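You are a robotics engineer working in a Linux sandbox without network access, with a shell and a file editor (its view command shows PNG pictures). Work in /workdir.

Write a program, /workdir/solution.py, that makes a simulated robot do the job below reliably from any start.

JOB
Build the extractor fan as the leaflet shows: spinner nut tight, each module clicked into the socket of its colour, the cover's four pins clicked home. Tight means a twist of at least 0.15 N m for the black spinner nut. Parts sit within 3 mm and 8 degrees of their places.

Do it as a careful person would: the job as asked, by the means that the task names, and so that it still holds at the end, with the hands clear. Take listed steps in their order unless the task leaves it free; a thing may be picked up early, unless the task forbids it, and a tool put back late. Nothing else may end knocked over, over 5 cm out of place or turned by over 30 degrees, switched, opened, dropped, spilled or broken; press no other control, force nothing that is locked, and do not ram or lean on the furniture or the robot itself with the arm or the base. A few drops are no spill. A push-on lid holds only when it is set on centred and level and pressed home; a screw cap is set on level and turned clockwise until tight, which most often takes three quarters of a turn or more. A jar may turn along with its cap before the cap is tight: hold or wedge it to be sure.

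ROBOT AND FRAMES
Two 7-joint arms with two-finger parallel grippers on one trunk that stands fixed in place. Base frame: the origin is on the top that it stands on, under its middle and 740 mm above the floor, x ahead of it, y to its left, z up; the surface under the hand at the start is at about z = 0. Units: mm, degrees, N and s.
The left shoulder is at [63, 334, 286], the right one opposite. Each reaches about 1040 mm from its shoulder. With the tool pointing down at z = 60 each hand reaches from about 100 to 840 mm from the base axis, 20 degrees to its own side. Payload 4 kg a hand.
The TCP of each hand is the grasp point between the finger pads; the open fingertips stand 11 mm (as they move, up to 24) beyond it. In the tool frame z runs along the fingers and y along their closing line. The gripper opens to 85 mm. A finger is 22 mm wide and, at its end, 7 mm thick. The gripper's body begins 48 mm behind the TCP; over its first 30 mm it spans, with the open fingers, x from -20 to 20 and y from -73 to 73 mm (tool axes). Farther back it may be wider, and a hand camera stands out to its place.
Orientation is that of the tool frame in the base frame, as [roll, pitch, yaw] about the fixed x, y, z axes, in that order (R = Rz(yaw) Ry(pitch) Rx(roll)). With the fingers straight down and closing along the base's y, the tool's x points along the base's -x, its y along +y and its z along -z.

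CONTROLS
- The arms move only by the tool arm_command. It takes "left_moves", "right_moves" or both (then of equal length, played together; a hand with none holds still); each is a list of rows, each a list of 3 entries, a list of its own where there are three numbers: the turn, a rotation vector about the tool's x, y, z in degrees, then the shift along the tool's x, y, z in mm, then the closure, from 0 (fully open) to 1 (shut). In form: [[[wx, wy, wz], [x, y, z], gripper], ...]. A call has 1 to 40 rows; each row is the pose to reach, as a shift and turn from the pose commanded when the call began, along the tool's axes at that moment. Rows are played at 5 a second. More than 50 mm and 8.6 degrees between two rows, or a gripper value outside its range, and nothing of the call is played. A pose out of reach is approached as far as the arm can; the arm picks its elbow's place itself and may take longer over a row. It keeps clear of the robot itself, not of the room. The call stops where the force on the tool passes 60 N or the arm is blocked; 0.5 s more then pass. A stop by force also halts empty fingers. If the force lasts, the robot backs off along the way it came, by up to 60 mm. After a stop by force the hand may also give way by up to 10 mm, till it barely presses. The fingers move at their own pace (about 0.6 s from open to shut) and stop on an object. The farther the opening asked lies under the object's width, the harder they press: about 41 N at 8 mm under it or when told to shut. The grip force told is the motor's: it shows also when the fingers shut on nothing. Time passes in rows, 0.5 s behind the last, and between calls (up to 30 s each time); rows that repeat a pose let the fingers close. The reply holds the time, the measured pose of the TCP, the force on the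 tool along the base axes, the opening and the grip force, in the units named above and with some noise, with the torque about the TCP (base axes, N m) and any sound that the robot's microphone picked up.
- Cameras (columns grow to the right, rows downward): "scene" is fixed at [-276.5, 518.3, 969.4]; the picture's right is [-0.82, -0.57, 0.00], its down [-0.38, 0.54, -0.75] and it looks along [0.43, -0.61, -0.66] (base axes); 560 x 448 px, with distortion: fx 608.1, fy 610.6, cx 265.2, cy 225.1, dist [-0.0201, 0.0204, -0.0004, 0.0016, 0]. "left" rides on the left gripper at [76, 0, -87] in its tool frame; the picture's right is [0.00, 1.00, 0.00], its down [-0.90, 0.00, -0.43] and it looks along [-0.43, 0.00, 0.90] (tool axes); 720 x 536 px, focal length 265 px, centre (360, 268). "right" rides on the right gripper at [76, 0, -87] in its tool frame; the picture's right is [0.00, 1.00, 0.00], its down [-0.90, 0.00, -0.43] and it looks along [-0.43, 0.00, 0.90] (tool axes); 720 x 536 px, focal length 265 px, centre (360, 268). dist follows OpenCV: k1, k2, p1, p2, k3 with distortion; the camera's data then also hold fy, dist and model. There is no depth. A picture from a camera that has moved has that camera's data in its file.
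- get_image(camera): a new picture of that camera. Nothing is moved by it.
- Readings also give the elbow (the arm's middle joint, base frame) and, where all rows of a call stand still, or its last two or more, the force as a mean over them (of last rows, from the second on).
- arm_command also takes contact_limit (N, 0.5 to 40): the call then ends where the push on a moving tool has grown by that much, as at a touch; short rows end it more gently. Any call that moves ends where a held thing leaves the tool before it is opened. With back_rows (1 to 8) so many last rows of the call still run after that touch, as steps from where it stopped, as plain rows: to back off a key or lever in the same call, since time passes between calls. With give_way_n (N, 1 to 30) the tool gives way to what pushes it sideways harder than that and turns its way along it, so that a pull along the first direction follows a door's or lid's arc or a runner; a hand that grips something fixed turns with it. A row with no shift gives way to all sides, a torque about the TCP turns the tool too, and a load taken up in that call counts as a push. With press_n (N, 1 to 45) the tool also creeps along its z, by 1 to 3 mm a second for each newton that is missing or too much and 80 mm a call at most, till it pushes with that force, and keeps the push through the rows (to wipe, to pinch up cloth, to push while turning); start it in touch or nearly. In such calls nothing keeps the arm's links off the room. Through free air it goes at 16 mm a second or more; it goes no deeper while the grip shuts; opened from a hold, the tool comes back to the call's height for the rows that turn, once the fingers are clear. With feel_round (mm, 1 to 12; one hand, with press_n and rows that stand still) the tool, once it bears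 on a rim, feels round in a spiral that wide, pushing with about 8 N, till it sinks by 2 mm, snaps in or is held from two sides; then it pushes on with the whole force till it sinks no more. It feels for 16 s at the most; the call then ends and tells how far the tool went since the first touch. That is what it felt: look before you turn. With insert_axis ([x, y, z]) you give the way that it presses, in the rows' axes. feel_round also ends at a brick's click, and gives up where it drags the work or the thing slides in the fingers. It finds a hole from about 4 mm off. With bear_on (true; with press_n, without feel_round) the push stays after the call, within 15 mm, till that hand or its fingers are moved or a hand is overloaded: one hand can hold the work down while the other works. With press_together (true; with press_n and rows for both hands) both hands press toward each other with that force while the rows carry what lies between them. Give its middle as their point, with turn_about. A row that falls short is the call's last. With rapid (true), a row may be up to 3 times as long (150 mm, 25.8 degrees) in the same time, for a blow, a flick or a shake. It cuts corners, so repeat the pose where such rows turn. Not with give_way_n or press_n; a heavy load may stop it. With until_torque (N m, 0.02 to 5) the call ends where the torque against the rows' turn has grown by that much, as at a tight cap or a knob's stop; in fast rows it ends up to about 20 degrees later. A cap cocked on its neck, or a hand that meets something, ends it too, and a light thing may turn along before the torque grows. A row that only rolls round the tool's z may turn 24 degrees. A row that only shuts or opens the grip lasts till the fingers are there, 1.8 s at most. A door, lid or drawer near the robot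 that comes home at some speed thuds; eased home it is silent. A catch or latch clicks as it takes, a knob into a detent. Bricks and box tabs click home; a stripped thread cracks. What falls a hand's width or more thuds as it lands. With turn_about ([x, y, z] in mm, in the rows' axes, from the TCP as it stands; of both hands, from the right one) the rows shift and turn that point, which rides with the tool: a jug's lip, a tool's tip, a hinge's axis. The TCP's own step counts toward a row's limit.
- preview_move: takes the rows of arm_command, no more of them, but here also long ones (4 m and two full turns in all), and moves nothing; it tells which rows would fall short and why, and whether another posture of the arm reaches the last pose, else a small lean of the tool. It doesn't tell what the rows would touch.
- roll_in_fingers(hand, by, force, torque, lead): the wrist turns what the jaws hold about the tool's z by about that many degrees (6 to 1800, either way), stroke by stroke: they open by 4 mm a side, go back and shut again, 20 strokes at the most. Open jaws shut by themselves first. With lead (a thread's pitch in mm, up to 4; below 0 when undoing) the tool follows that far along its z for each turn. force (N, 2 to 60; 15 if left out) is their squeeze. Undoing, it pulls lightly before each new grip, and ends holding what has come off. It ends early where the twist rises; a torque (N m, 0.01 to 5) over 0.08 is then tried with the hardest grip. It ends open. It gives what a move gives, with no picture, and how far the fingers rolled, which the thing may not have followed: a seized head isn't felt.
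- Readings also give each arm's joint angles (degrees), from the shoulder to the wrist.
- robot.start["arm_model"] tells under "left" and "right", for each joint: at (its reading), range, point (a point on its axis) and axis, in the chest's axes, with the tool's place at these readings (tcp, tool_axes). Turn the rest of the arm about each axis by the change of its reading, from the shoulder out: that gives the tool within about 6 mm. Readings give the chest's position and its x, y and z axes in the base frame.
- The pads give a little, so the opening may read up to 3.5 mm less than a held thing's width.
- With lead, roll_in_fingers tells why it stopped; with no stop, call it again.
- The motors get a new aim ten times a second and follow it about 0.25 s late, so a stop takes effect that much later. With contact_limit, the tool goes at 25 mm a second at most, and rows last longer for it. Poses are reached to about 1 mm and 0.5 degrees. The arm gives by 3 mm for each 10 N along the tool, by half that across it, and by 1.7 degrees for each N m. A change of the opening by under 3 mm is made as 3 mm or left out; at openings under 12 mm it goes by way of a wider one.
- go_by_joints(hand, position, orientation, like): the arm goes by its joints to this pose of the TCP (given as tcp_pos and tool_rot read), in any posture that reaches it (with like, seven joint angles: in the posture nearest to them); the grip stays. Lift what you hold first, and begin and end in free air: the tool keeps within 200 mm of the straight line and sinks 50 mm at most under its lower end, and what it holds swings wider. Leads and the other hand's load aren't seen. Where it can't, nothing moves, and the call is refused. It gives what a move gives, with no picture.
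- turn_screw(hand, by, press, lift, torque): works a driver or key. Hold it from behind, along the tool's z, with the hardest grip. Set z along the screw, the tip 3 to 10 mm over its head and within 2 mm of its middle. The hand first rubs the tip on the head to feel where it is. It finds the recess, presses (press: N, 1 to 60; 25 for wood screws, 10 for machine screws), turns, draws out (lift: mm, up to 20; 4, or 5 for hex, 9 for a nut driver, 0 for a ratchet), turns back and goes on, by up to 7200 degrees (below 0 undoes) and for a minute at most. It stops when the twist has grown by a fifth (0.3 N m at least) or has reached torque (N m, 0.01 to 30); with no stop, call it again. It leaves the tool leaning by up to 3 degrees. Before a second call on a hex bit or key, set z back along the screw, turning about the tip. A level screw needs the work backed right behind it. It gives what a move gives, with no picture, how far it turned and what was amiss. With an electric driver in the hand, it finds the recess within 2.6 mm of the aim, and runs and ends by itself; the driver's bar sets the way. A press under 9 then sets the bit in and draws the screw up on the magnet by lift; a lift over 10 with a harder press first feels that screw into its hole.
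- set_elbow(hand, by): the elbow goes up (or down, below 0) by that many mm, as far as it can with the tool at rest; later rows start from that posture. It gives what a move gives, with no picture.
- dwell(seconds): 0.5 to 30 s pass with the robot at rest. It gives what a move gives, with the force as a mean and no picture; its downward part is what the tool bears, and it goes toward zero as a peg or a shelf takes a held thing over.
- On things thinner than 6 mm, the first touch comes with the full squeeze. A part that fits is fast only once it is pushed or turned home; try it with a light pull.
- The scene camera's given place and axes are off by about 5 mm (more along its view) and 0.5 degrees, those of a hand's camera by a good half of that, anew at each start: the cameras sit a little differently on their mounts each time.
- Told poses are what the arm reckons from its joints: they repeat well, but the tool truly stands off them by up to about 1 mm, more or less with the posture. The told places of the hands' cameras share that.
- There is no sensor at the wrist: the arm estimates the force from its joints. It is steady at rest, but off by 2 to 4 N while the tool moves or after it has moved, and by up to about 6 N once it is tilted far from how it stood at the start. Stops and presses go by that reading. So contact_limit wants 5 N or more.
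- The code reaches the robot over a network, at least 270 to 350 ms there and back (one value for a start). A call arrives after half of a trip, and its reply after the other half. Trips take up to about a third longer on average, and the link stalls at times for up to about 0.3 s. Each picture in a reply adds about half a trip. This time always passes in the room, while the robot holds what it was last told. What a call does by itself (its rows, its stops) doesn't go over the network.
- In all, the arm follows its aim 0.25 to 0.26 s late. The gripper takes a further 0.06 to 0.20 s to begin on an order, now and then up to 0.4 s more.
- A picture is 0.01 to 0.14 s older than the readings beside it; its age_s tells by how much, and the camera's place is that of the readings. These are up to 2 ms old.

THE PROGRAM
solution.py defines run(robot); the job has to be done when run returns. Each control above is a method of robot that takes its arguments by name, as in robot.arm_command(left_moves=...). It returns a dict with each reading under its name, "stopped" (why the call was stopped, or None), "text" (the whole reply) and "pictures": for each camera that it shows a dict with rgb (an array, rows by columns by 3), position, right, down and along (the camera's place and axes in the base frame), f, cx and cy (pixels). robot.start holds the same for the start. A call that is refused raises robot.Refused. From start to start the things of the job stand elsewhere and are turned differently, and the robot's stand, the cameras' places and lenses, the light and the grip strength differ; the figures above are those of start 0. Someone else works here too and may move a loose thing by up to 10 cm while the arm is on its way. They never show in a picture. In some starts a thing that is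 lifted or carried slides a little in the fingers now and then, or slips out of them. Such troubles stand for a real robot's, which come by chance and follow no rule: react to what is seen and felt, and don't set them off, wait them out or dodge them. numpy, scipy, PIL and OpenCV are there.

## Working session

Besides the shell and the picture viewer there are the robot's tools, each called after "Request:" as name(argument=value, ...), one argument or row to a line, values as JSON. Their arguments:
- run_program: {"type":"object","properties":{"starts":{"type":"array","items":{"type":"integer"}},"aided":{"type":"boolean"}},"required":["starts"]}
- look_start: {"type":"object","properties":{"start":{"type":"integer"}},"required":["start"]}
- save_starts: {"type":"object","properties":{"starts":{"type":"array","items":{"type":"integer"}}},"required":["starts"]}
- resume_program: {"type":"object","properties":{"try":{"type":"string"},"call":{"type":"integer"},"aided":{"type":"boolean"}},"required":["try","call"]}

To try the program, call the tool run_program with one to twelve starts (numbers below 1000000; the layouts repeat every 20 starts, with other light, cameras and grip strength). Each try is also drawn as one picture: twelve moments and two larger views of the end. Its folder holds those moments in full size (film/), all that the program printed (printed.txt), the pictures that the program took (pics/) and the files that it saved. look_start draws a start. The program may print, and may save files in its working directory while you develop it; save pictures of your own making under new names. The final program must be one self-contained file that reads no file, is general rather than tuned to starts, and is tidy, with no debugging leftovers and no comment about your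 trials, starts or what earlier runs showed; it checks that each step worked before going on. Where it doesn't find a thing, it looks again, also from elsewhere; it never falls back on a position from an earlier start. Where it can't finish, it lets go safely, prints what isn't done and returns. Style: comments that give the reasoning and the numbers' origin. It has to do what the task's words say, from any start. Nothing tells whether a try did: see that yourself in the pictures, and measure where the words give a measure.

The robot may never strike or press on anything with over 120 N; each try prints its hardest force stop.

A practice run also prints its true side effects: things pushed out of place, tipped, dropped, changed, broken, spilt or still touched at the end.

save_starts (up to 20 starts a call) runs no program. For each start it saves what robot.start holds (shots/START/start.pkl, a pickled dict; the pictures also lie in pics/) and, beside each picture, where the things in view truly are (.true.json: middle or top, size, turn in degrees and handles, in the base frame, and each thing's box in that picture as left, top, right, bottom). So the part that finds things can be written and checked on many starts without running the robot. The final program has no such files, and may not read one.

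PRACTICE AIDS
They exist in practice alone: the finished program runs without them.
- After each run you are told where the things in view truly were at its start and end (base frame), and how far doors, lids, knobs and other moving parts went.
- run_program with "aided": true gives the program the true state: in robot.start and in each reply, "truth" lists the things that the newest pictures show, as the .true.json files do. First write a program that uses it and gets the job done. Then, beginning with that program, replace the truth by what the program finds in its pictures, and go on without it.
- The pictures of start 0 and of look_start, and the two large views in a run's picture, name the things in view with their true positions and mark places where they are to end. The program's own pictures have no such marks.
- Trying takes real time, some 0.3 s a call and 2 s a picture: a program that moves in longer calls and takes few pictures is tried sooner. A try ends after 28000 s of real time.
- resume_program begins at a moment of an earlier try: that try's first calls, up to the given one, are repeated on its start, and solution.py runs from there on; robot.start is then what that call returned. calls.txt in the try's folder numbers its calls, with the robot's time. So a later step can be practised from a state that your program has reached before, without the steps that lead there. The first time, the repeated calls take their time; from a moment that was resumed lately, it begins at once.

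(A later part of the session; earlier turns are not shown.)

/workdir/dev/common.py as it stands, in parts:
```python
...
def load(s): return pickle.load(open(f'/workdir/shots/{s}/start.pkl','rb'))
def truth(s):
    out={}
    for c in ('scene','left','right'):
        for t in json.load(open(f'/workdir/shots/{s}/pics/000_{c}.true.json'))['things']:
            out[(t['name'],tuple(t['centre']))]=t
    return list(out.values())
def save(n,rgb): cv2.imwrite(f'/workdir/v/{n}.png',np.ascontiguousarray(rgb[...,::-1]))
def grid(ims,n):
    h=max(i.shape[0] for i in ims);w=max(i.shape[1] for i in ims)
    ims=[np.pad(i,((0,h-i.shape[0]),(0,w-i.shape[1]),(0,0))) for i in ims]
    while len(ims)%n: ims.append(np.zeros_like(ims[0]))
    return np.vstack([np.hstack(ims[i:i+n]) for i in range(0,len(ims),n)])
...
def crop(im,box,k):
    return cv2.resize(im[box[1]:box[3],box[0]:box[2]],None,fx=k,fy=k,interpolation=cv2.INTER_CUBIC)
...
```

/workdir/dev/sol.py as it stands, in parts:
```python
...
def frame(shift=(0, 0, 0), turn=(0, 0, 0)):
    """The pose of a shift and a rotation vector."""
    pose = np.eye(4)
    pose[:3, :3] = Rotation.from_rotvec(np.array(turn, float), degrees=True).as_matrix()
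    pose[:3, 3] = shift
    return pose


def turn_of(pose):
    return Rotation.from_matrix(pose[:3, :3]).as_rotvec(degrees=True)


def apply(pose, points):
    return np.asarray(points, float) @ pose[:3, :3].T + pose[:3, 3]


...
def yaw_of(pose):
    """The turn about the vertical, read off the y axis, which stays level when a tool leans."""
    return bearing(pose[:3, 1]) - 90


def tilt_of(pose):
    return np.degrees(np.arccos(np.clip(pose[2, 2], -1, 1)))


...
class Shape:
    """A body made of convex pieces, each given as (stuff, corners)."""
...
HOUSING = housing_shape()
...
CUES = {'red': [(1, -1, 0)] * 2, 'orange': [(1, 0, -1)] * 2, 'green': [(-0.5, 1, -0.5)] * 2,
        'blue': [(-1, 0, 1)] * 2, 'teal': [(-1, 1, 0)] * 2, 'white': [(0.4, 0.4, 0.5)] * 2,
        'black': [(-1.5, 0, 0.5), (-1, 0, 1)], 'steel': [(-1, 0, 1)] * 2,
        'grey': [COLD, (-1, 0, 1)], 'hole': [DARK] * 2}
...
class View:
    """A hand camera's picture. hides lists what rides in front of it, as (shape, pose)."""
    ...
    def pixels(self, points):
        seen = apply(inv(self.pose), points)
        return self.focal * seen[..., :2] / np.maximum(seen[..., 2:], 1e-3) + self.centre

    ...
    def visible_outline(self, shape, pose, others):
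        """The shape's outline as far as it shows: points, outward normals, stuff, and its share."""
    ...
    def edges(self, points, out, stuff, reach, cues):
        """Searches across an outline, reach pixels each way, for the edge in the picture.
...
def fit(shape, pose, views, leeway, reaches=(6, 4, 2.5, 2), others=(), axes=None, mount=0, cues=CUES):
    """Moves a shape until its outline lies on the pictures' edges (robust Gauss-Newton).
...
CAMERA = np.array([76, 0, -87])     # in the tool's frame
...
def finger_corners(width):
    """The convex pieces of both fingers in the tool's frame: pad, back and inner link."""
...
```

```bash
cd /workdir; cat src/4_hand.py src/5_job.py
```

```text
# ---------------------------------------------------------------------------------------- hands

CAMERA = np.array([76, 0, -87])     # in the tool's frame
WRIST = 309.5                       # from the TCP back to the wrist's centre (from arm_model)
REACH = (260, 715)                  # from shoulder to wrist, with the elbow 4 degrees off its stops


def tip_length(width):
    """How far the fingertips stand beyond the TCP: they swing on links 57 mm long."""
    return np.sqrt(57.15 ** 2 - (width / 2 - 6.5) ** 2) - 33.4


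def tool_pose(at, yaw, lean=0):
    """Fingers down, the camera opposite to the yaw's bearing; a lean lowers the camera."""
    return frame(at, (0, 0, yaw)) @ frame(turn=(0, 180 - lean, 0))


def finger_corners(width):
    """The convex pieces of both fingers in the tool's frame: pad, back and inner link."""
    face, tip = width / 2, tip_length(width)
    pieces = [[(11, face, tip), (11, face + 8, tip), (11, face, tip - 38), (11, face + 8, tip - 38)],
              [(8, face + 8, tip - 6), (8, face + 14, tip - 10), (15, face + 8, -48), (15, face + 31, -40)],
              [(20, face, tip - 40), (20, face + 16, tip - 40), (20, 0, -55), (20, 30, -55)]]
    return [np.array([(i * x, side * y, z) for x, y, z in piece for i in (-1, 1)])
            for piece in pieces for side in (-1, 1)]


def hand_points(width):
    """Points on the fingers and on the underside of the hand camera, in the tool's frame."""
    return np.vstack([*finger_corners(width), list(product((65, 100), (-45, 0, 45), (-70,)))])


class Hand:
    """One arm with its gripper and camera."""

    def __init__(self, robot, side):
        self.robot, self.side = robot, side
        model = robot.start['arm_model'][side]
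        self.shoulder = np.add(robot.start['chest position'], (*model['point'][0][:2], 0))
        # +1 if the last joint's reading grows with the tool's yaw
        self.sense = -np.sign(np.dot(model['axis'][6], model['tool_axes'][2]))
        self.mount, self.tint = np.eye(4), None
        self.closure = 0.0
        self.load = self.held = None    # the part in the fingers, and its pose in the tool's frame
        self.heard = ''
        self.read(robot.start)

    def read(self, reply):
        self.pose = frame(reply[f'{self.side}_tcp_pos'])
        self.pose[:3, :3] = Rotation.from_euler('xyz', reply[f'{self.side}_tool_rot'], degrees=True).as_matrix()
        self.width = reply[f'{self.side}_grip_width']
        self.last_joint = reply[f'{self.side}_joint angles'][6]
        self.heard += reply.get('heard') or ''
        return reply['stopped']

    def bearing(self, point):
        return bearing(point[:2] - self.shoulder[:2])

    def strain(self, pose):
        """How awkward a pose is for this arm; infinite if it can't take it."""
        wrist = apply(pose, (0, 0, -WRIST))
        # The last joint is at its middle with the camera turned away from the shoulder.
        twist = abs(wrap(yaw_of(pose) - self.bearing(wrist) - 180))
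        from_other_arm = norm(wrist[:2] - self.shoulder[:2] * (1, -1))
        if twist > 135 or from_other_arm < 150 or not REACH[0] < norm(wrist - self.shoulder) < REACH[1]:
            return np.inf
        return (twist / 90) ** 2

    def play(self, poses, **options):
        """Plays poses as rows, 20 a call so that none turns by half a circle. Tells why it stopped."""
        start = self.pose
        for first in range(0, len(poses), 20):
            steps = [inv(start) @ pose for pose in poses[first:first + 20]]
            rows = [[turn_of(step).tolist(), step[:3, 3].tolist(), self.closure] for step in steps]
            stopped = self.read(self.robot.arm_command(**{f'{self.side}_moves': rows}, **options))
            if self.load and self.width < min(self.load.widths) - 5:
                lost, self.load = self.load, None
                lost.pose = self.pose @ self.held
                raise Setback(f'the {lost.name} slipped out of the fingers')
            if stopped:
                return stopped
            start = start @ steps[-1]
        return None

    def move(self, *goals, pace=40):
        """Goes through free air to the goals in straight lines, pace mm a row."""
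        poses, here, joint = [], self.pose, self.last_joint
        for goal in goals:
            # Turn the way round that keeps the last joint within its range.
            swing = wrap(self.bearing(goal[:3, 3]) - self.bearing(here[:3, 3]))
            turn = min(wrap(yaw_of(goal) - yaw_of(here)) + np.array([0, -360, 360]),
                       key=lambda angle: abs(joint + self.sense * (angle - swing)))
            joint += self.sense * (turn - swing)
            rest = turn_of(inv(here) @ frame(turn=(0, 0, -turn)) @ goal)
            shift = goal[:3, 3] - here[:3, 3]
            count = int(max(norm(shift) / pace, (abs(turn) + norm(rest)) / 8)) + 1
            for share in np.arange(1, count + 1) / count:
                poses.append(frame(turn=(0, 0, share * turn)) @ here @ frame(turn=share * rest))
                poses[-1][:3, 3] = here[:3, 3] + share * shift
            here = goal
        stopped = self.play(poses + [here])
        if stopped or norm(self.pose[:3, 3] - here[:3, 3]) > 8:
            raise Setback(f'the {self.side} hand did not arrive ({stopped or "out of reach"})')

    def settle(self, goal):
        """Goes slowly to a near goal and takes out the millimetre by which the arm misses it."""
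        for _ in range(3):
            self.move(goal, pace=6)
            if norm(self.pose[:2, 3] - goal[:2, 3]) < 0.4:
                break

    def lower(self, depth, force, pace=2):
        """Goes straight down until the push has grown by force. Tells whether it did."""
        count = int(abs(depth) / pace) + 1
        return bool(self.play([raised(self.pose, -depth * (k + 1) / count) for k in range(count)],
                              contact_limit=force))

    def open_to(self, width):
        self.load = None
        self.closure = float(np.clip(1 - width / 85, 0, 1))
        self.play([self.pose] * 2)

    def roll(self, by, **options):
        """Screws what lies between the jaws. They end open."""
        self.load = None
        stopped = self.read(self.robot.roll_in_fingers(hand=self.side, by=by, force=15, lead=THREAD_PITCH,
                                                       **options))
        self.closure = 1 - self.width / 85
        return stopped

    def look(self):
        fingers = Shape([('plain', corners) for corners in finger_corners(self.width)])
        view = View(self.robot.get_image(camera=self.side)['pictures'][self.side], self.mount,
                    [(fingers, self.pose)])
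        if self.tint is None:
            # The first picture is a wide one; its brighter parts are the grey table and white things.
            logs = view.logs(view.rgb[:FINGER_ROW].reshape(-1, 3))
            logs = logs[logs.max(1) < np.log(260)]
            bright = logs[logs.mean(1) > np.median(logs.mean(1))]
            self.tint = np.median(bright - bright.mean(1, keepdims=True), axis=0)
        view.tint = self.tint
        return view


# -------------------------------------------------------------------------------------- the job

GOOD = 0.6      # a thing counts as seen when this share of its outline lies on edges
TOUCH = 7       # N: the lightest push that stands out from the arm's own reading error
ATTEMPTS = 6


class Job:
    def __init__(self, robot):
        self.hands = [Hand(robot, 'left'), Hand(robot, 'right')]
        self.parts = kit()
        self.motor, self.impeller, self.nut, *_, self.cover = self.parts[:-len(POSTS)]
        self.housing = self.board = None    # the housing's pose; the board's corners
        self.level = 9.0                    # the board's top; measured once the housing is found
        self.at_work = set(self.hands)      # the hands that aren't parked

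    # ---- what stands where

    def things(self, but=None):
        """All that is known to stand about, as (shape, pose)."""
        things = [(HOUSING, self.housing)] if self.housing is not None else []
        for part in self.parts:
            carrier = next((hand for hand in self.hands if hand.load is part), None)
            if part is but:
                continue
            if carrier:
                things.append((part.shape, carrier.pose @ carrier.held))
            elif part.seat is not None:
                things.append((part.shape, self.housing @ part.seat))
            elif part.pose is not None:
                things.append((part.shape, part.pose))
        return things

    def off_board(self, points):
        """How far each point lies outside the board's outline (below 0 inside)."""
        sides = ConvexHull(self.board).equations
        return (points[..., :2] @ sides[:, :2].T + sides[:, 2]).max(-1)

    def room(self, pose, width, but=None):
        """The gap that a hand has to all around it when it comes down to a pose."""
        points = apply(pose, hand_points(width))
        # Things beside the board aren't looked at; they are taken to rise as steeply as the leaflet.
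        gaps = [((points[:, 2] - self.level) / 2 + 20 - self.off_board(points)).min()]
        points = np.vstack([points + (0, 0, up) for up in (0, 20, 40)])
        gaps += [shape.gap(apply(inv(where), points)) for shape, where in self.things(but)
                 if norm(where[:2, 3] - pose[:2, 3]) < 250]
        return min(gaps)

    def place(self, part):
        """Where a part belongs. The shaft stands where the part before sits, within its play."""
        below = {self.impeller: self.motor, self.nut: self.impeller}.get(part)
        at = apply(below.seat, (0, 0, below.height))[:2] if below else part.home[:2]
        return self.housing @ frame((*at, part.home[2]))

    # ---- getting about

    def park(self, hand):
        """Takes a hand beyond its end of the board, where it is out of the other's way."""
        ends = self.board[:, 1] if self.board is not None else np.array([-500, 100])
        at = np.array([390, ends.max() + 130 if hand.side == 'left' else ends.min() - 110, 280])
        self.travel(hand, tool_pose(at, hand.bearing(at) + 180), alone=False)
        self.at_work.discard(hand)

    def travel(self, hand, goal, alone=True):
        """Takes a hand up, over everything and down to a goal; the other makes way first."""
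        if alone:
            for other in self.at_work - {hand}:
                self.park(other)
        self.at_work.add(hand)
        clear = self.level + PLATE_HEIGHT + BUILT_HEIGHT + 34 + (hand.load.grip if hand.load else 0)
        up, over = (raised(pose, max(0, clear - pose[2, 3])) for pose in (hand.pose, goal))
        if norm(goal[:2, 3] - hand.pose[:2, 3]) < 6 and norm(turn_of(inv(hand.pose) @ goal)) < 6:
            hand.move(goal, pace=25)
        else:
            hand.move(up, over, goal, pace=25 if hand.load else 45)

    def viewpoint(self, hand, target, distance, around=180, lean=0):
        """A pose from which the camera has the target well above the fingers, or None."""
        ray = np.array([-np.sin(np.radians(9)), 0, np.cos(np.radians(9))])
        for extra in (0, 10, 20, -10, 30, -20):
            pose = tool_pose(target, hand.bearing(target) + around, lean + extra) @ frame(-distance * ray - CAMERA)
            if hand.strain(pose) < np.inf and (self.board is None or self.room(pose, 60) > 0):
                return pose
        return None

    def look_at(self, target, distance, hand=None, around=180, lean=0):
        """A view of a point, by the given hand or else the one that gets there best."""
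        target = np.asarray(target, float)
        hands = [hand] if hand else sorted(self.hands, key=lambda h: norm(h.pose[:2, 3] - target[:2]))
        for turn, hand in product((0, -60, 60), hands):
            pose = self.viewpoint(hand, target, distance, around + turn, lean)
            if pose is not None:
                self.travel(hand, pose)
                return hand.look()
        raise Setback(f'no hand can look at {target.round()}')

    # ---- finding things

    def track(self, *views):
        """Updates the housing's pose, for it slides a little whenever it is worked on."""
        covered = self.cover.seat is not None
        shape, within = (COVER, self.cover.seat) if covered else (HOUSING, np.eye(4))
        others = [thing for thing in self.things() if thing[0] not in (shape, HOUSING)]
        match = fit(shape, self.housing @ within, views, (5, 5, 1, 0.2, 0.2, 4), (10, 6, 3, 2), others)
        if match.support < GOOD:
            raise Setback('the housing is not where it was')
        self.housing = match.pose @ inv(within)

    def find_housing(self):
        """Searches the table in front of both arms."""
        for around, y in product((180, 110), (-200, 100, -450)):
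            view = self.look_at((300, y, 0), 400, around=around)
            guess = spot_housing(view, self.level + PLATE_HEIGHT)
            if guess is not None:
                match = fit(HOUSING, guess, [view], (8, 8, 4, 0.3, 0.3, 5), (8, 5, 3, 2))
                if match.support > GOOD:
                    self.housing = match.pose
                    return view
        raise Setback('the housing was not found')

    def calibrate(self, hand):
        """Finds how the camera sits on its mount: seen from all sides, the housing must agree."""
        views = [self.look_at(self.housing[:3, 3], 200, hand, around, lean)
                 for around, lean in ((265, 0), (180, 25), (95, 0))]
        match = fit(HOUSING, self.housing, views, (8, 8, 5, 0.2, 0.2, 4), (10, 6, 4, 3, 2, 2),
                    mount=(3, 3, 3, 0.4, 0.4, 0.4))
        if match.support < GOOD:
            raise Setback(f'the {hand.side} camera could not be calibrated')
        hand.mount, self.housing = hand.mount @ match.mount, match.pose
        self.level = self.housing[2, 3] - PLATE_HEIGHT

    def recognise(self, view, part):
        """The part's pose if a view shows it standing on the board, or None."""
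        shape, level = (PIN_IN_RACK, self.level + 2) if part.shape is PIN else (part.shape, self.level)
        cells = to_place(np.stack(np.meshgrid(*map(np.arange, PLAN_SIZE)), -1))
        others = self.things(but=part)
        best, found = GOOD, None
        for guess in spot_part(view, part, level, self.off_board(cells) < 10):
            if any(other is part.shape and norm(where[:3, 3] - guess[:3, 3]) < 12 for other, where in others):
                continue
            near = [thing for thing in others if norm(thing[1][:2, 3] - guess[:2, 3]) < 200]
            match = fit(shape, guess, [view], (6, 6, 0.5, 0, 0, 15), (8, 5, 3, 2), near)
            if match.shown > 0.6 and match.support > best:
                best, found = match.support, match.pose
        return found

    def survey(self):
        """Finds the housing and the board, calibrates both cameras and notes where the parts are."""
        views = [self.find_housing()]
        self.level = self.housing[2, 3] - PLATE_HEIGHT
        for hand in reversed(self.hands):
            views.append(self.look_at(self.housing[:3, 3] + (0, np.sign(hand.shoulder[1]) * 170, 0), 300, hand))
            self.board = spot_board(views, self.level)
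            if self.board is None:
                raise Setback('the board was not found')
            self.calibrate(hand)
        for view, part in product(reversed(views), self.parts):
            if part.pose is None:
                part.pose = self.recognise(view, part)

    def search(self, part):
        """Looks over the whole board for a part, stretch by stretch and from several sides."""
        middle = self.board.mean(0)
        length = max(np.diff(self.board[:3], axis=0), key=norm)
        for around, share in product((180, 100, 260), (-0.3, 0, 0.3)):
            part.pose = self.recognise(self.look_at((*(middle + share * length), self.level), 300, around=around),
                                       part)
            if part.pose is not None:
                return
        raise Setback(f'the {part.name} was not found')

    # ---- taking a part

    def ways_in(self, hand, part, held):
        """The tool poses that put a held part in its place. It keeps its turn as far as it can."""
        place = self.place(part)
        if part.period:
            off = yaw_of(part.pose) - yaw_of(place)
            return [spun(place, off - wrap(off, part.period)) @ inv(held)]
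        return [spun(place, yaw) @ inv(held) for yaw in range(0, 360, 15)]

    def best_grip(self, part):
        """The hand, tool pose and width by which a part is best taken and brought to its place."""
        turns = range(0, 360, 15 if len(part.widths) == 1 else 90)
        best = (np.inf, None)
        for lean, hand, turn in product((0, 10, 20, -10, 30, -20), self.hands, turns):
            width = part.widths[turn // 90 % len(part.widths)]
            # A leaning finger dips with one corner; the part then sits nearer to that corner.
            aside = 4 * np.sign(lean)
            point = apply(part.pose, (0, 0, part.grip + 7 * abs(np.sin(np.radians(lean)))))
            pose = tool_pose(point, yaw_of(part.pose) + turn, lean) @ frame((-aside, 0, -tip_length(width)))
            cost = abs(lean) / 3 + hand.strain(pose)
            if cost < best[0]:
                cost += min(map(hand.strain, self.ways_in(hand, part, inv(pose) @ part.pose)))
            if cost < best[0]:
                cost += max(0, 8 - self.room(pose, width + 16, but=part)) ** 2 / 4
            if cost < best[0]:
                best = (cost, (hand, pose, width))
        if best[1] is None:
            raise Setback(f'the {part.name} is out of reach')
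        return best[1]

    def sight(self, part):
        """Looks at a part from close above, by the hand that is to take it. It may have been moved."""
        for _ in range(4):
            if part.pose is None:
                self.search(part)
            expected, hand = part.pose, self.best_grip(part)[0]
            view = self.look_at(apply(expected, (0, 0, part.height)), 215, hand)
            part.pose = self.recognise(view, part)
            if part.pose is not None and norm(part.pose[:3, 3] - expected[:3, 3]) < 50:
                return view
        raise Setback(f'the {part.name} was not seen from close by')

    def take(self, part):
        """Grips a part and lifts it. Gives the hand that holds it."""
        first = self.sight(part)
        hand, grip, width = self.best_grip(part)
        within = inv(part.pose) @ grip
        hover = part.height - part.grip + 15
        hand.closure = 1 - (width + 16) / 85
        self.travel(hand, raised(grip, hover))
        views, others = [first, hand.look()], self.things(but=part)
        shape = PIN_IN_RACK if part.shape is PIN else part.shape
        match = fit(shape, part.pose, views, (3, 3, 1, 0, 0, 5), others=others)
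        if match.support < GOOD:
            raise Setback(f'the {part.name} has been moved')
        part.pose = fit(shape, match.pose, views[1:], (1, 1, 0, 0, 0, 2), (3, 2), others).pose
        grip = part.pose @ within
        hand.settle(raised(grip, hover - 8))
        hand.lower(hand.pose[2, 3] - grip[2, 3], TOUCH, pace=4)
        if hand.pose[2, 3] > grip[2, 3] + 3:
            raise Setback(f'the fingers met something over the {part.name}')
        hand.open_to(0)
        if abs(hand.width - width) > 3.5:
            raise Setback(f'the fingers closed on {hand.width:.0f} mm, not on the {part.name}')
        hand.load, hand.held = part, inv(hand.pose) @ part.pose
        hand.held[1, 3] = 0     # the jaws have centred it
        hand.move(raised(hand.pose, 22), pace=6)
        return hand

    # ---- setting it in

    def check_load(self, hand, view):
        """Measures how the part lies in the fingers now: it may have slid or swung between the pads."""
        part = hand.load
        pads = hand.pose @ frame((0, 0, tip_length(hand.width) - 4))
        twist = 5 if len(part.widths) == 1 else 1
        match = fit(part.shape, hand.pose @ hand.held, [view], (2, 0.7, 2, 0.7, 4, twist), (10, 6, 3, 2), axes=pads)
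        if match.support < GOOD:
            raise Setback(f'the {part.name} does not lie well in the fingers')
        hand.held = inv(hand.pose) @ match.pose

    def set_in(self, hand, part):
        """Carries the held part to its place and lowers it until it rests there."""
        def goal(height):
            return raised(self.ways_in(hand, part, hand.held)[way], height)

        def height():
            return (inv(self.place(part)) @ hand.pose @ hand.held)[2, 3]

        costs = [hand.strain(pose) + max(0, 8 - self.room(raised(pose, part.loose), hand.width + 16, part))
                 for pose in self.ways_in(hand, part, hand.held)]
        way = np.argmin(costs)
        self.travel(hand, goal(part.entry + 14))
        for _ in range(3):
            view = hand.look()
            self.check_load(hand, view)
            if part is not self.cover:      # the cover hides the housing; that was measured just before
                self.track(view)
            hand.settle(goal(part.entry + 5))
            hand.lower(height() - part.loose + 5, TOUCH)
            if part.loose + 1.5 < height() < part.entry - 3:
                hand.lower(height() - part.loose + 10, 15)      # it is in its guide, but sticks
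            if height() < part.loose + 2:
                return
            hand.move(raised(hand.pose, part.entry + 14 - height()), pace=6)
        raise Setback(f'the {part.name} does not go in')

    def let_go(self, hand):
        part = hand.load
        part.pose = hand.pose @ hand.held
        hand.open_to(hand.width + 16)
        hand.move(raised(hand.pose, part.height - part.grip + 22), pace=10)

    def inspect(self, hand, part):
        """Measures from two viewpoints how a part sits; gives its pose relative to its place."""
        views = [hand.look(), self.look_at(apply(self.place(part), (0, 0, part.height)), 190, hand, lean=15)]
        if part is not self.cover:
            self.track(*views)
        others = [] if part is self.cover else self.things(but=part)
        match = fit(part.shape, part.pose, views, (2, 2, 3, 2, 2, 8), others=others)
        if match.support < GOOD - 0.1:
            raise Setback(f'the {part.name} is not seen in its place')
        part.pose = match.pose
        return inv(self.place(part)) @ part.pose

    def accept(self, hand, part, height=0.0):
        """Counts a part as fitted if it sits well within the 3 mm and 8 degrees asked for."""
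        off = self.inspect(hand, part)
        miss = norm(off[:3, 3] - (0, 0, height))
        turn = max(tilt_of(off), abs(wrap(yaw_of(off), part.period)) if part.period else 0)
        if miss > 2.3 or turn > 6:
            raise Setback(f'the {part.name} sits {miss:.1f} mm and {turn:.0f} degrees off')
        part.seat = inv(self.housing) @ part.pose

    def press(self, part):
        """Presses a part from above with shut fingertips, harder each time, until it has clicked."""
        def goal(yaw, lean):
            # Pressed a little toward the middle, the housing can't tip off its blocks.
            top = apply(self.housing, (*np.multiply(part.home[:2], 0.98), part.home[2] + part.height))
            return tool_pose(top, yaw, lean) @ frame((0, 0, -tip_length(0)))

        hand, *posture = min(product(self.hands, yaw_of(self.housing) + np.arange(0, 360, 90), (0, 5)),
                             key=lambda way: way[0].strain(goal(*way[1:])) + way[2])
        hand.closure, hand.heard = 1.0, ''
        self.travel(hand, raised(goal(*posture), part.loose + 15))
        self.track(hand.look())
        hand.settle(raised(goal(*posture), part.loose + 4))
        for force in (22, 31, 40):
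            # The arm gives by up to 0.6 mm for each newton.
            hand.lower(hand.pose[2, 3] - goal(*posture)[2, 3] + 0.7 * force, force)
            if 'snap' in hand.heard:
                break
        part.pose = frame((0, 0, hand.pose[2, 3] - goal(*posture)[2, 3] - (inv(self.place(part)) @ part.pose)[2, 3])) @ part.pose
        hand.move(raised(hand.pose, 25), pace=10)
        return hand

    # ---- the nut

    def hold_housing(self, hand):
        """Grips a post from outside, leaning far over to leave the shaft to the other hand."""
        def grip(post):
            inward = bearing(self.housing[:3, :3] @ (*np.negative(post), 0))
            return tool_pose(apply(self.housing, (*post, 24)), inward, 38) @ frame((0, 0, -12))

        post = min(POSTS, key=lambda at: abs(wrap(yaw_of(grip(at)) + 90 * np.sign(hand.shoulder[1]))))
        hand.closure = 1 - 36 / 85
        self.travel(hand, grip(post) @ frame((0, 0, -60)), alone=False)
        self.track(hand.look())
        hand.move(grip(post) @ frame((0, 0, -20)), pace=10)
        hand.settle(grip(post))
        hand.open_to(0)
        if abs(hand.width - 15) > 3.5:
            raise Setback('the post was not caught')

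    def tighten(self, hand):
        """Runs the nut down, then turns it tight while the other hand holds the housing."""
        nut, holder = self.nut, next(other for other in self.hands if other is not hand)
        hand.roll(1750)     # 6.1 of its 7 mm: the loose housing would turn along with a tight nut
        nut.pose = raised(self.place(nut), 1.3)
        hand.open_to(44)
        hand.move(raised(hand.pose, 45), pace=10)
        if self.inspect(hand, nut)[2, 3] > 3.5:
            raise Setback('the nut did not take the thread')

        def grip():
            # The strokes run from this yaw 70 degrees on, with the camera away from the holding hand.
            top = apply(self.place(nut), (0, 0, nut.grip + 1 + tip_length(26)))
            return tool_pose(top, 145 - 90 * np.sign(holder.shoulder[1]))

        self.travel(hand, raised(grip(), 70))
        self.hold_housing(holder)
        self.track(hand.look())
        hand.move(raised(grip(), 20), pace=10)
        tight = 0
        for _ in range(16):
            hand.settle(grip())
            tight = tight + 1 if hand.roll(70, torque=0.4) else 0
            if tight == 2:
                break
        hand.open_to(44)
        hand.move(raised(hand.pose, 45), pace=10)
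        holder.open_to(36)
        holder.move(holder.pose @ frame((0, 0, -60)), pace=10)
        self.park(holder)
        if not tight:
            raise Setback('the nut did not come tight')

    # ---- the whole

    def fit_part(self, part):
        if part is self.cover:
            self.sight(part)
            self.track(self.look_at(self.housing[:3, 3], 200, self.best_grip(part)[0]))
        hand = self.take(part)
        self.set_in(hand, part)
        if part is self.nut:
            self.tighten(hand)
        elif part.loose:
            hand.heard = ''
            hand.lower(part.loose + 8, 15)
            self.let_go(hand)
            if 'snap' not in hand.heard:
                hand = self.press(part)
        else:
            self.let_go(hand)
        self.accept(hand, part)
        if part is self.cover:      # from here on its holes stand for the posts
            seat = spun(frame(part.home), yaw_of(part.seat) - wrap(yaw_of(part.seat), 180))
            self.housing, part.seat = part.pose @ inv(seat), seat

    def build(self):
        self.survey()
        for part in self.parts:
            self.fit_part(part)
            print(f'{part.name}: fitted')


def run(robot):
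    job = Job(robot)
    job.build()
    for hand in list(job.at_work):
        job.park(hand)
```

```bash
cd /workdir; grep -v recognise runs/013_start21/printed.txt | cut -c1-230; ls runs/013_start21 runs/013_start21/pics | head -50; cat dev/common.py
```

```text
#1 4.8 r move<travel<park [390.5, -609.9, 280.2] y140 w85.2 F[-0.4, 3.0, 1.1] q[-25, 19, 21, 90, -7, 73, 7]  right joints allow a turn about the tool's z of: [230.0, -180.0]
#2 5.9 r move<travel<park [390.5, -609.9, 280.3] y140 w85.2 F[-0.3, 3.0, 1.2] q[-25, 19, 21, 90, -7, 73, 7]  right joints allow a turn about the tool's z of: [230.0, -180.0]
#3 10.3 l move<travel<look_at [294.7, -188.2, 308.3] y114 w85.2 F[0.3, -0.3, -0.8] q[70, 37, 9, 54, -6, 90, 4]  left joints allow a turn about the tool's z of: [190.0, -200.0]
   fit find_housing HOUSING n4 sup 1.00 shown 1.00 at [ 267.7 -211.6   56. ] yaw 0.1 tilt 0.1 moved [  7.7 -11.6   3. ]
#5 14.5 l move<travel<park [389.8, 230.3, 280.8] y163 w85.2 F[-2.0, -2.1, -0.7] q[40, 7, 26, 105, -3, 69, 4]  left joints allow a turn about the tool's z of: [170.0, -250.0]
#6 17.4 r move<travel<look_at [238.1, -375.1, 265.7] y166 w85.2 F[-0.1, 0.0, 0.4] q[-10, -15, 4, 127, 1, 68, -1]  right joints allow a turn about the tool's z of: [290.0, -270.0]
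#8 22.8 r move<travel<look_at [286.4, -251.4, 166.5] y-65 w85.2 F[-0.8, -0.2, -0.4] q[16, 4, -3, 133, 0, 43, 96]  right joints allow a turn about the tool's z of: [270.0, -80.0]
#10 27.6 r move<travel<look_at [273.1, -208.4, 175.0] y-150 w85.2 F[-0.3, 0.4, -1.1] q[30, 22, 1, 114, 0, 70, 1]  right joints allow a turn about the tool's z of: [260.0, -260.0]
#12 32.3 r move<travel<look_at [242.2, -174.5, 166.9] y125 w85.2 F[0.4, 0.0, 1.1] q[44, 3, 4, 134, -1, 43, -94]  right joints allow a turn about the tool's z of: [80.0, -270.0]
   fit calibrate HOUSING n13 sup 0.86 shown 1.00 at [ 263.5 -209.6   53.1] yaw -0.7 tilt 0.0 moved [-4.2  2.  -2.9] [-0.5  0.6  6.7] [-0.01 -0.36  0.13]
#14 37.5 r move<travel<park [389.1, -636.9, 279.6] y137 w85.2 F[-0.1, 1.9, -0.3] q[-13, 24, 45, 87, -17, 76, 17]  right joints allow a turn about the tool's z of: [230.0, -180.0]
#15 40.3 l move<travel<look_at [249.2, -13.8, 261.1] y119 w85.2 F[-0.2, -0.5, -1.8] q[68, 14, 8, 99, -2, 67, 2]  left joints allow a turn about the tool's z of: [180.0, -220.0]
#17 44.2 l move<travel<look_at [219.3, -221.3, 163.5] y-164 w85.2 F[-1.0, 0.5, -3.4] q[85, 44, 22, 71, -17, 69, -78]  left joints allow a turn about the tool's z of: [290.0, -120.0]
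#19 48.8 l move<travel<look_at [258.8, -196.0, 171.5] y111 w85.2 F[-2.3, -0.8, -1.8] q[70, 53, 3, 50, -2, 92, 1]  left joints allow a turn about the tool's z of: [190.0, -200.0]
#21 53.4 l move<travel<look_at [303.9, -190.6, 164.3] y26 w85.2 F[0.5, -0.8, -1.1] q[56, 44, -17, 70, 13, 68, 81]  left joints allow a turn about the tool's z of: [120.0, -300.0]
   fit calibrate HOUSING n22 sup 0.96 shown 1.00 at [ 265.9 -210.1   53.1] yaw 0.0 tilt 0.2 moved [ 2.4 -0.5  0. ] [1.7 0.2 4. ] [ 0.09 -0.12  0.02]
#23 60.6 l move<travel<look_at [388.9, 18.7, 198.7] y136 w85.2 F[0.1, -0.4, -1.5] q[50, 25, 10, 95, -5, 60, 5]  left joints allow a turn about the tool's z of: [230.0, -230.0]
#25 64.0 l move<travel<take [415.9, -9.3, 113.6] y120 w23.7 F[0.2, -1.6, -2.2] q[46, 36, 5, 93, -4, 50, 20]  left joints allow a turn about the tool's z of: [210.0, -240.0]
   fit take MOTOR n26 sup 0.71 shown 1.00 at [415.5  -9.3   7.1] yaw 0.1 tilt 0.0 moved [-0.8  0.6 -1.7]
   fit take MOTOR n26 sup 0.75 shown 1.00 at [415.4  -9.1   7.1] yaw -0.1 tilt 0.0 moved [-0.1  0.1 -0. ]
#27 66.0 l move<settle<take [415.2, -9.1, 103.4] y120 w23.7 F[-0.6, -2.7, -1.9] q[47, 37, 5, 94, -4, 48, 19]  left joints allow a turn about the tool's z of: [210.0, -240.0]
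#28 69.0 l lower<take<fit_part [415.9, -9.4, 68.0] y120 w23.7 F[-0.6, -1.2, -2.8] q[46, 41, 4, 96, -4, 44, 20] 7 left joints allow a turn about the tool's z of: [210.0, -240.0]
#29 70.7 l open_to<take<fit_part [415.8, -9.4, 68.1] y120 w8.1 F[-0.4, -1.4, -2.2] q[46, 41, 4, 96, -4, 44, 20]  left joints allow a turn about the tool's z of: [210.0, -240.0]
#30 72.5 l move<take<fit_part [415.4, -9.7, 90.3] y120 w8.1 F[-1.3, -0.1, -2.2] q[46, 38, 4, 95, -3, 47, 20]  left joints allow a turn about the tool's z of: [210.0, -240.0]
#31 77.4 l move<travel<set_in [266.8, -210.9, 101.1] y120 w8.1 F[-0.8, -1.1, -2.7] q[71, 47, 4, 74, -4, 59, -6]  left joints allow a turn about the tool's z of: [220.0, -200.0]
   fit check_load MOTOR n32 sup 0.76 shown 0.59 at [ 266.9 -210.3   40.6] yaw 0.2 tilt 2.1 moved [0.3 0.3 0.5]
   fit track HOUSING n32 sup 0.97 shown 0.82 at [ 265.8 -209.9   53.3] yaw 0.0 tilt 0.3 moved [-0.1  0.2  0.2]
#33 79.6 l move<settle<set_in [267.0, -211.7, 93.4] y120 w8.1 F[0.2, -2.2, -2.1] q[71, 49, 4, 72, -4, 61, -6]  left joints allow a turn about the tool's z of: [210.0, -200.0]
#34 80.8 l move<settle<set_in [267.3, -212.4, 92.3] y120 w8.1 F[-0.2, -1.6, -2.0] q[71, 49, 4, 71, -4, 62, -6]  left joints allow a turn about the tool's z of: [210.0, -200.0]
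#35 82.1 l move<settle<set_in [267.3, -212.2, 92.8] y120 w8.1 F[-0.6, -1.5, -2.3] q[71, 49, 4, 72, -4, 61, -6]  left joints allow a turn about the tool's z of: [220.0, -200.0]
#36 84.8 l lower<set_in<fit_part [267.2, -212.6, 83.6] y120 w8.1 F[-0.4, -1.9, -2.3] q[71, 50, 4, 72, -4, 60, -6] 7 left joints allow a turn about the tool's z of: [220.0, -200.0] stopped in row 9 (left hand): touch
#37 86.7 l lower<set_in<fit_part [267.0, -212.5, 83.4] y120 w8.1 F[-0.9, -1.0, -1.5] q[71, 50, 4, 72, -4, 60, -6] 15 left joints allow a turn about the tool's z of: [220.0, -200.0] stopped in row 6 (left hand): touch
#38 88.5 l move<set_in<fit_part [266.7, -212.2, 101.6] y120 w8.1 F[-1.0, -0.6, -2.2] q[71, 48, 4, 71, -4, 62, -6]  left joints allow a turn about the tool's z of: [210.0, -200.0]
   fit check_load MOTOR n39 sup 0.74 shown 0.60 at [ 266.  -210.7   40.9] yaw 0.3 tilt 0.9 moved [ 0.3 -0.4 -0.2]
   fit track HOUSING n39 sup 0.97 shown 0.82 at [ 266.1 -210.7   53.2] yaw -0.0 tilt 0.4 moved [ 0.3 -0.8 -0.1]
#40 90.7 l move<settle<set_in [267.1, -213.1, 92.5] y120 w8.1 F[-0.3, -1.3, -2.4] q[71, 49, 4, 71, -4, 62, -6]  left joints allow a turn about the tool's z of: [210.0, -200.0]
#41 94.2 l lower<set_in<fit_part [267.0, -212.5, 73.0] y120 w8.1 F[-1.4, -1.1, -1.4] q[70, 51, 4, 72, -4, 60, -6] 7 left joints allow a turn about the tool's z of: [210.0, -200.0] stopped in row 12 (left hand): touch
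#42 95.6 l open_to<let_go<fit_part [267.0, -212.5, 73.3] y120 w24.1 F[-1.3, -1.0, 0.7] q[71, 51, 4, 72, -4, 60, -6]  left joints allow a turn about the tool's z of: [210.0, -200.0]
#43 97.8 l move<let_go<fit_part [267.1, -212.9, 124.5] y120 w24.1 F[-1.5, -1.2, -2.3] q[70, 47, 4, 69, -3, 66, -6]  left joints allow a turn about the tool's z of: [210.0, -200.0]
#45 100.4 l move<travel<look_at [259.9, -192.5, 188.6] y111 w24.1 F[-1.1, -1.9, -1.9] q[70, 52, 2, 49, -1, 94, 1]  left joints allow a turn about the tool's z of: [190.0, -200.0]
   fit track HOUSING n46 sup 0.88 shown 0.99 at [ 266.4 -210.6   52.9] yaw -0.0 tilt 0.3 moved [ 0.3  0.1 -0.4]
   fit inspect MOTOR n46 sup 0.68 shown 0.76 at [ 265.4 -209.3    9.7] yaw 0.2 tilt 0.4 moved [-0.6  1.1 -2.7]
Traceback (most recent call last):
  File "solution.py", line 1030, in run
    try: _run(r)
         ~~~~^^^
  File "solution.py", line 999, in run
    job.build()
    ~~~~~~~~~^^
  File "solution.py", line 993, in build
    self.fit_part(part)
    ~~~~~~~~~~~~~^^^^^^
  File "solution.py", line 985, in fit_part
    self.accept(hand, part)
    ~~~~~~~~~~~^^^^^^^^^^^^
  File "solution.py", line 891, in accept
    raise Setback(f'the {part.name} sits {miss:.1f} mm and {turn:.0f} degrees off')
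<run_path>.Setback: the motor sits 3.7 mm and 1 degrees off

real 117 cpu 5
runs/013_start21:
calls.txt
film
film.png
pics
printed.txt
solution.py

runs/013_start21/pics:
000_left.json
000_left.png
000_right.json
000_right.png
000_scene.json
000_scene.png
005_left.json
005_left.png
009_right.json
009_right.png
012_right.json
012_right.png
014_right.json
014_right.png
017_right.json
017_right.png
021_left.json
021_left.png
024_left.json
024_left.png
026_left.json
026_left.png
029_left.json
029_left.png
032_left.json
032_left.png
034_left.json
034_left.png
042_left.json
042_left.png
051_left.json
051_left.png
058_left.json
058_left.png
060_left.json
060_left.png
import pickle,json,numpy as np,cv2,glob,os
def load(s): return pickle.load(open(f'/workdir/shots/{s}/start.pkl','rb'))
def truth(s):
    out={}
    for c in ('scene','left','right'):
        for t in json.load(open(f'/workdir/shots/{s}/pics/000_{c}.true.json'))['things']:
            out[(t['name'],tuple(t['centre']))]=t
    return list(out.values())
def save(n,rgb): cv2.imwrite(f'/workdir/v/{n}.png',np.ascontiguousarray(rgb[...,::-1]))
def grid(ims,n):
    h=max(i.shape[0] for i in ims);w=max(i.shape[1] for i in ims)
    ims=[np.pad(i,((0,h-i.shape[0]),(0,w-i.shape[1]),(0,0))) for i in ims]
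    while len(ims)%n: ims.append(np.zeros_like(ims[0]))
    return np.vstack([np.hstack(ims[i:i+n]) for i in range(0,len(ims),n)])
def pk(run,n):
    return pickle.load(open(glob.glob(f'/workdir/runs/{run:03d}_*/x_{n}.pkl')[0],'rb'))
def crop(im,box,k):
    return cv2.resize(im[box[1]:box[3],box[0]:box[2]],None,fx=k,fy=k,interpolation=cv2.INTER_CUBIC)
def ray(p,u,v):
    d=p['along']+p['right']*(u-p['cx'])/p['f']+p['down']*(v-p['cy'])/p['f'];return p['position'],d/np.linalg.norm(d)
def tri(obs):
    A=np.zeros((3,3));b=np.zeros(3)
    for p,u,v in obs:
        c,d=ray(p,u,v);M=np.eye(3)-np.outer(d,d);A+=M;b+=M@c
    return np.linalg.solve(A,b).round(1)
def at(p,u,v,z):
    c,d=ray(p,u,v);return (c+d*(z-c[2])/d[2]).round(1)
```

```bash
cd /workdir; find / -name 'x_log*' 2>/dev/null | head; ls -la runs/012_start0 | head -30; cat runs/013_start21/calls.txt | cut -c1-160 | head -20; cat runs/013_start21/pics/009_right.json; ls -la runs/013_start21/pics | head
```

```text
total 20780
drwxr-xr-x  4 agent agent    4096 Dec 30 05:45 .
drwxr-xr-x 14 agent agent    4096 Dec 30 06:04 ..
-rw-r--r--  1 agent agent    2565 Jan  1  1970 calls.txt
drwxr-xr-x  2 agent agent    4096 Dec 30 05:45 film
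-rw-r--r--  1 agent agent 1454952 Jan  1  1970 film.png
drwxr-xr-x  2 agent agent    4096 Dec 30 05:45 pics
-rw-r--r--  1 agent agent   14533 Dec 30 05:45 printed.txt
-rw-r--r--  1 agent agent    6237 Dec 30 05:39 solution.py
-rw-r--r--  1 agent agent 1160742 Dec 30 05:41 x_p_done.pkl
-rw-r--r--  1 agent agent 1160742 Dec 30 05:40 x_p_grip.pkl
-rw-r--r--  1 agent agent 1160742 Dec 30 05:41 x_p_in.pkl
-rw-r--r--  1 agent agent 1160742 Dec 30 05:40 x_p_open.pkl
-rw-r--r--  1 agent agent 1160742 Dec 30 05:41 x_p_over.pkl
-rw-r--r--  1 agent agent 1160742 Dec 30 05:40 x_p_pre.pkl
-rw-r--r--  1 agent agent 1160742 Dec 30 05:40 x_p_up.pkl
-rw-r--r--  1 agent agent 1160464 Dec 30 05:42 x_q0_done.pkl
-rw-r--r--  1 agent agent 1160462 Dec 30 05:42 x_q0_grip.pkl
-rw-r--r--  1 agent agent 1160464 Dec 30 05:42 x_q0_in.pkl
-rw-r--r--  1 agent agent 1160464 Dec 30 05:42 x_q0_over.pkl
-rw-r--r--  1 agent agent 1160462 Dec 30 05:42 x_q0_pre.pkl
-rw-r--r--  1 agent agent 1160462 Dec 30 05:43 x_q1_done.pkl
-rw-r--r--  1 agent agent 1160741 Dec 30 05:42 x_q1_grip.pkl
-rw-r--r--  1 agent agent 1160462 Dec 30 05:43 x_q1_in.pkl
-rw-r--r--  1 agent agent 1160462 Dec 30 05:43 x_q1_over.pkl
-rw-r--r--  1 agent agent 1160462 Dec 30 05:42 x_q1_pre.pkl
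1 4.8 s arm_command
2 5.9 s arm_command
3 10.3 s arm_command
4 10.6 s get_image
5 14.5 s arm_command
6 17.4 s arm_command
7 17.7 s get_image
8 22.8 s arm_command
9 23.2 s get_image
10 27.6 s arm_command
11 27.9 s get_image
12 32.3 s arm_command
13 32.8 s get_image
14 37.5 s arm_command
15 40.3 s arm_command
16 40.6 s get_image
17 44.2 s arm_command
18 44.6 s get_image
19 48.8 s arm_command
20 49.2 s get_image
{"position": [311.1, -393.7, 352.3], "right": [-0.2452, -0.9695, 0.0012], "down": [-0.8747, 0.2218, 0.4311], "along": [-0.4181, 0.1046, -0.9024], "f": 264.6, "cx": 360.0, "cy": 268.0, "age_s": 0.03}total 11008
drwxr-xr-x 2 agent agent   4096 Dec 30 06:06 .
drwxr-xr-x 4 agent agent   4096 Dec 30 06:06 ..
-rw-r--r-- 1 agent agent    193 Jan  1  1970 000_left.json
-rw-r--r-- 1 agent agent 655701 Jan  1  1970 000_left.png
-rw-r--r-- 1 agent agent    195 Jan  1  1970 000_right.json
-rw-r--r-- 1 agent agent 606369 Jan  1  1970 000_right.png
-rw-r--r-- 1 agent agent    274 Jan  1  1970 000_scene.json
-rw-r--r-- 1 agent agent 333033 Jan  1  1970 000_scene.png
-rw-r--r-- 1 agent agent    199 Jan  1  1970 005_left.json
```

```bash
cd /workdir; cat > dev/off.py <<'EOF'
"""offline helpers"""
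import sys,glob,json,pickle,os
sys.path.insert(0,'/workdir/dev')
import numpy as np,cv2
import sol
from sol import *
from common import save,grid,crop
def rundir(run): return glob.glob(f'/workdir/runs/{run:03d}_*')[0]
def pics(run):
    out=[]
    for f in sorted(glob.glob(rundir(run)+'/pics/*.png'),key=lambda f:int(os.path.basename(f).split('_')[0])):
        if os.path.basename(f).startswith('000'): continue
        p=json.load(open(f[:-4]+'.json'));p['rgb']=cv2.imread(f)[...,::-1].copy();p['side']=f[:-4].split('_')[-1];out.append(p)
    return out
CAM=frame(CAMERA);a=np.arcsin(0.43);CAM[:3,:3]=np.transpose([[0,1,0],[-np.cos(a),0,-np.sin(a)],[-np.sin(a),0,np.cos(a)]])
def mkview(p,mount=np.eye(4),width=85):
    v=View(p,np.eye(4),[]);tool=v.pose@inv(CAM);v.tool=tool
    v.hides=[(Shape([('plain',c) for c in finger_corners(width)]),tool)];v.pose=v.pose@mount
    return v
def draw(v,things,k=4,box=None,others=(),reach=2):
    pts=np.vstack([v.pixels(apply(w,s.corners)) for s,w in things])
    if box is None:
        box=[*np.maximum(pts.min(0)-15,0).astype(int),*np.minimum(pts.max(0)+15,(720,536)).astype(int)]
    im=crop(np.uint8(v.rgb),box,k).copy()
    for s,w in things:
        P,o,st,sh=v.visible_outline(s,w,others)
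        if len(P)==0: continue
        off,ok,_=v.edges(P,o,st,reach,CUES)
        for q,f,c in zip((v.pixels(P)-box[:2]+0.5)*k-0.5,off,ok):
            cv2.circle(im,tuple(np.round(q).astype(int).tolist()),1,(0,255,0) if c and abs(f)<1 else (255,0,255) if c else (255,255,0),-1)
    return im
def show(m): return f"sup {m.support:.2f} shown {m.shown:.2f} at {m.pose[:3,3].round(1)} yaw {yaw_of(m.pose):.1f} tilt {tilt_of(m.pose):.1f} mount {m.mount[:3,3].round(1)} {turn_of(m.mount).round(2)}"
EOF
cat > dev/t1.py <<'EOF'
from off import *
P=pics(13)
H=frame((265,-210,53))
for name,idx in (('right',(2,3,4)),('left',(6,7,8))):
    for fs in (1,0.99,1.01,0.98,1.02):
        vs=[mkview(P[i]) for i in idx]
        for v in vs: v.focal*=fs
        m=fit(HOUSING,H,vs,(8,8,5,.2,.2,4),(10,6,4,3,2,2,2),mount=(3,3,6,.4,.4,.4))
        res=[]
        for v in vs:
            p,o,s,_=v.visible_outline(HOUSING,m.pose,());off,ok,_=v.edges(p,o,s,2,CUES);res.append(np.sqrt(np.mean(np.clip(off[ok],-1.5,1.5)**2)).round(2))
        print(name,fs,show(m),res)
        if fs==1: save('cal_'+name,grid([draw(v,[(HOUSING,m.pose)],2) for v in vs],3))
EOF
cd dev; python t1.py
```

```text
right 1 sup 0.86 shown 1.00 at [ 263.5 -209.6   53. ] yaw -0.7 tilt 0.0 mount [-0.6  0.6  6.8] [-0.01 -0.35  0.13] [np.float64(0.41), np.float64(0.64), np.float64(0.41)]
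right 0.99 sup 0.86 shown 1.00 at [ 263.5 -209.6   53.5] yaw -0.6 tilt 0.1 mount [-0.5  1.2  8.1] [ 0.11 -0.35  0.06] [np.float64(0.42), np.float64(0.65), np.float64(0.44)]
right 1.01 sup 0.82 shown 1.00 at [ 263.5 -209.6   52.8] yaw -0.7 tilt 0.1 mount [-0.8  0.2  5.3] [-0.09 -0.3   0.13] [np.float64(0.41), np.float64(0.68), np.float64(0.4)]
right 0.98 sup 0.84 shown 0.99 at [ 263.5 -209.7   54. ] yaw -0.6 tilt 0.1 mount [-0.5  2.   9.4] [ 0.27 -0.35  0.05] [np.float64(0.46), np.float64(0.69), np.float64(0.48)]
right 1.02 sup 0.78 shown 1.00 at [ 263.5 -209.6   52.7] yaw -0.6 tilt 0.2 mount [-0.8 -0.1  3.7] [-0.16 -0.28  0.12] [np.float64(0.44), np.float64(0.75), np.float64(0.4)]
left 1 sup 0.96 shown 1.00 at [ 265.9 -210.1   53.1] yaw 0.0 tilt 0.2 mount [1.7 0.2 4.1] [ 0.09 -0.12  0.01] [np.float64(0.31), np.float64(0.39), np.float64(0.37)]
left 0.99 sup 0.96 shown 1.00 at [ 265.9 -210.1   53.5] yaw 0.1 tilt 0.2 mount [1.7 0.7 5.4] [ 0.18 -0.12 -0.01] [np.float64(0.33), np.float64(0.42), np.float64(0.38)]
left 1.01 sup 0.96 shown 1.00 at [ 265.9 -210.1   52.7] yaw 0.0 tilt 0.2 mount [ 1.7 -0.2  2.6] [-0.   -0.11  0.01] [np.float64(0.36), np.float64(0.43), np.float64(0.37)]
left 0.98 sup 0.96 shown 1.00 at [ 265.9 -210.1   53.9] yaw 0.1 tilt 0.2 mount [1.8 1.3 6.8] [ 0.31 -0.14 -0.02] [np.float64(0.32), np.float64(0.49), np.float64(0.41)]
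left 1.02 sup 0.96 shown 1.00 at [ 265.9 -210.1   52.5] yaw 0.0 tilt 0.1 mount [ 1.7 -0.6  1.2] [-0.09 -0.11  0.01] [np.float64(0.38), np.float64(0.48), np.float64(0.38)]
```

View /workdir/v/cal_right.png

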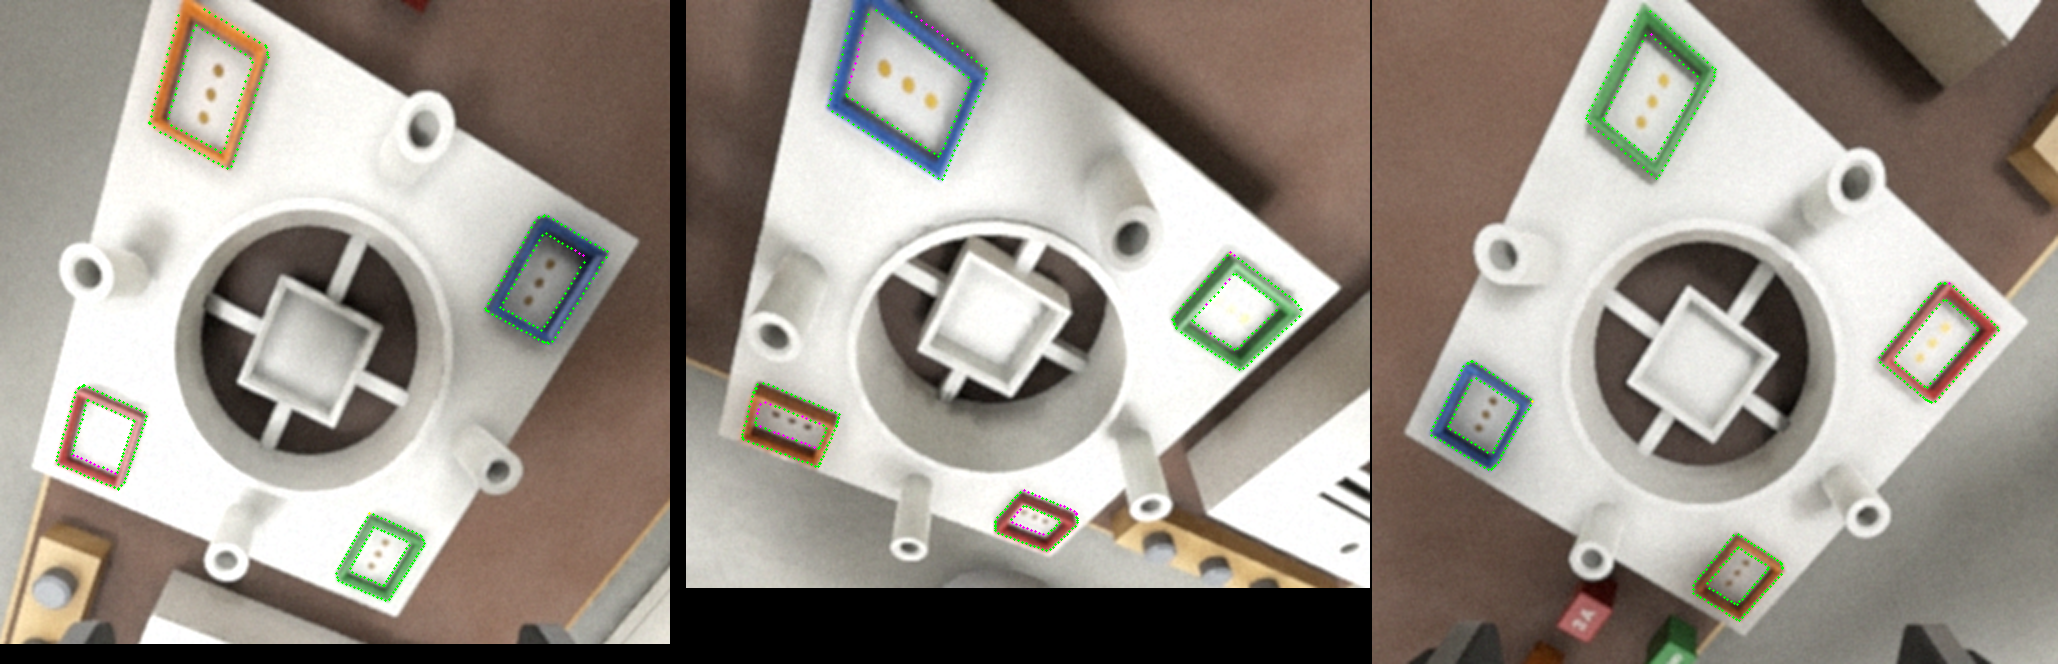

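```bash
cd /workdir; ls shots; python - <<'EOF'
import sys;sys.path.insert(0,'dev')
from common import *
for s in sorted(os.listdir('shots'),key=int)[:20]:
    t=[x for x in truth(s) if 'housing' in x['name']]
    print(s,[(x['centre'],x.get('turn') or x.get('yaw')) for x in t][:1])
print(t[0])
EOF
```

```text
0
1
10
11
12
13
14
15
16
17
18
19
2
3
4
5
6
7
8
9
0 [([265.0, -210.0, 49.0], -90.0)]
1 []
2 []
3 []
4 [([265.0, -210.0, 49.0], -90.0)]
5 [([265.0, -210.0, 49.0], -90.0)]
6 [([265.0, -210.0, 49.0], -90.0)]
7 []
8 []
9 [([265.0, -210.0, 49.0], -90.0)]
10 [([265.0, -210.0, 49.0], -90.0)]
11 [([265.0, -210.0, 49.0], -90.0)]
12 []
13 []
14 [([265.0, -210.0, 49.0], -90.0)]
15 [([265.0, -210.0, 49.0], -90.0)]
16 []
17 [([265.0, -210.0, 49.0], -90.0)]
18 [([265.0, -210.0, 49.0], -90.0)]
19 []Traceback (most recent call last):
  File "<stdin>", line 6, in <module>
IndexError: list index out of range
```

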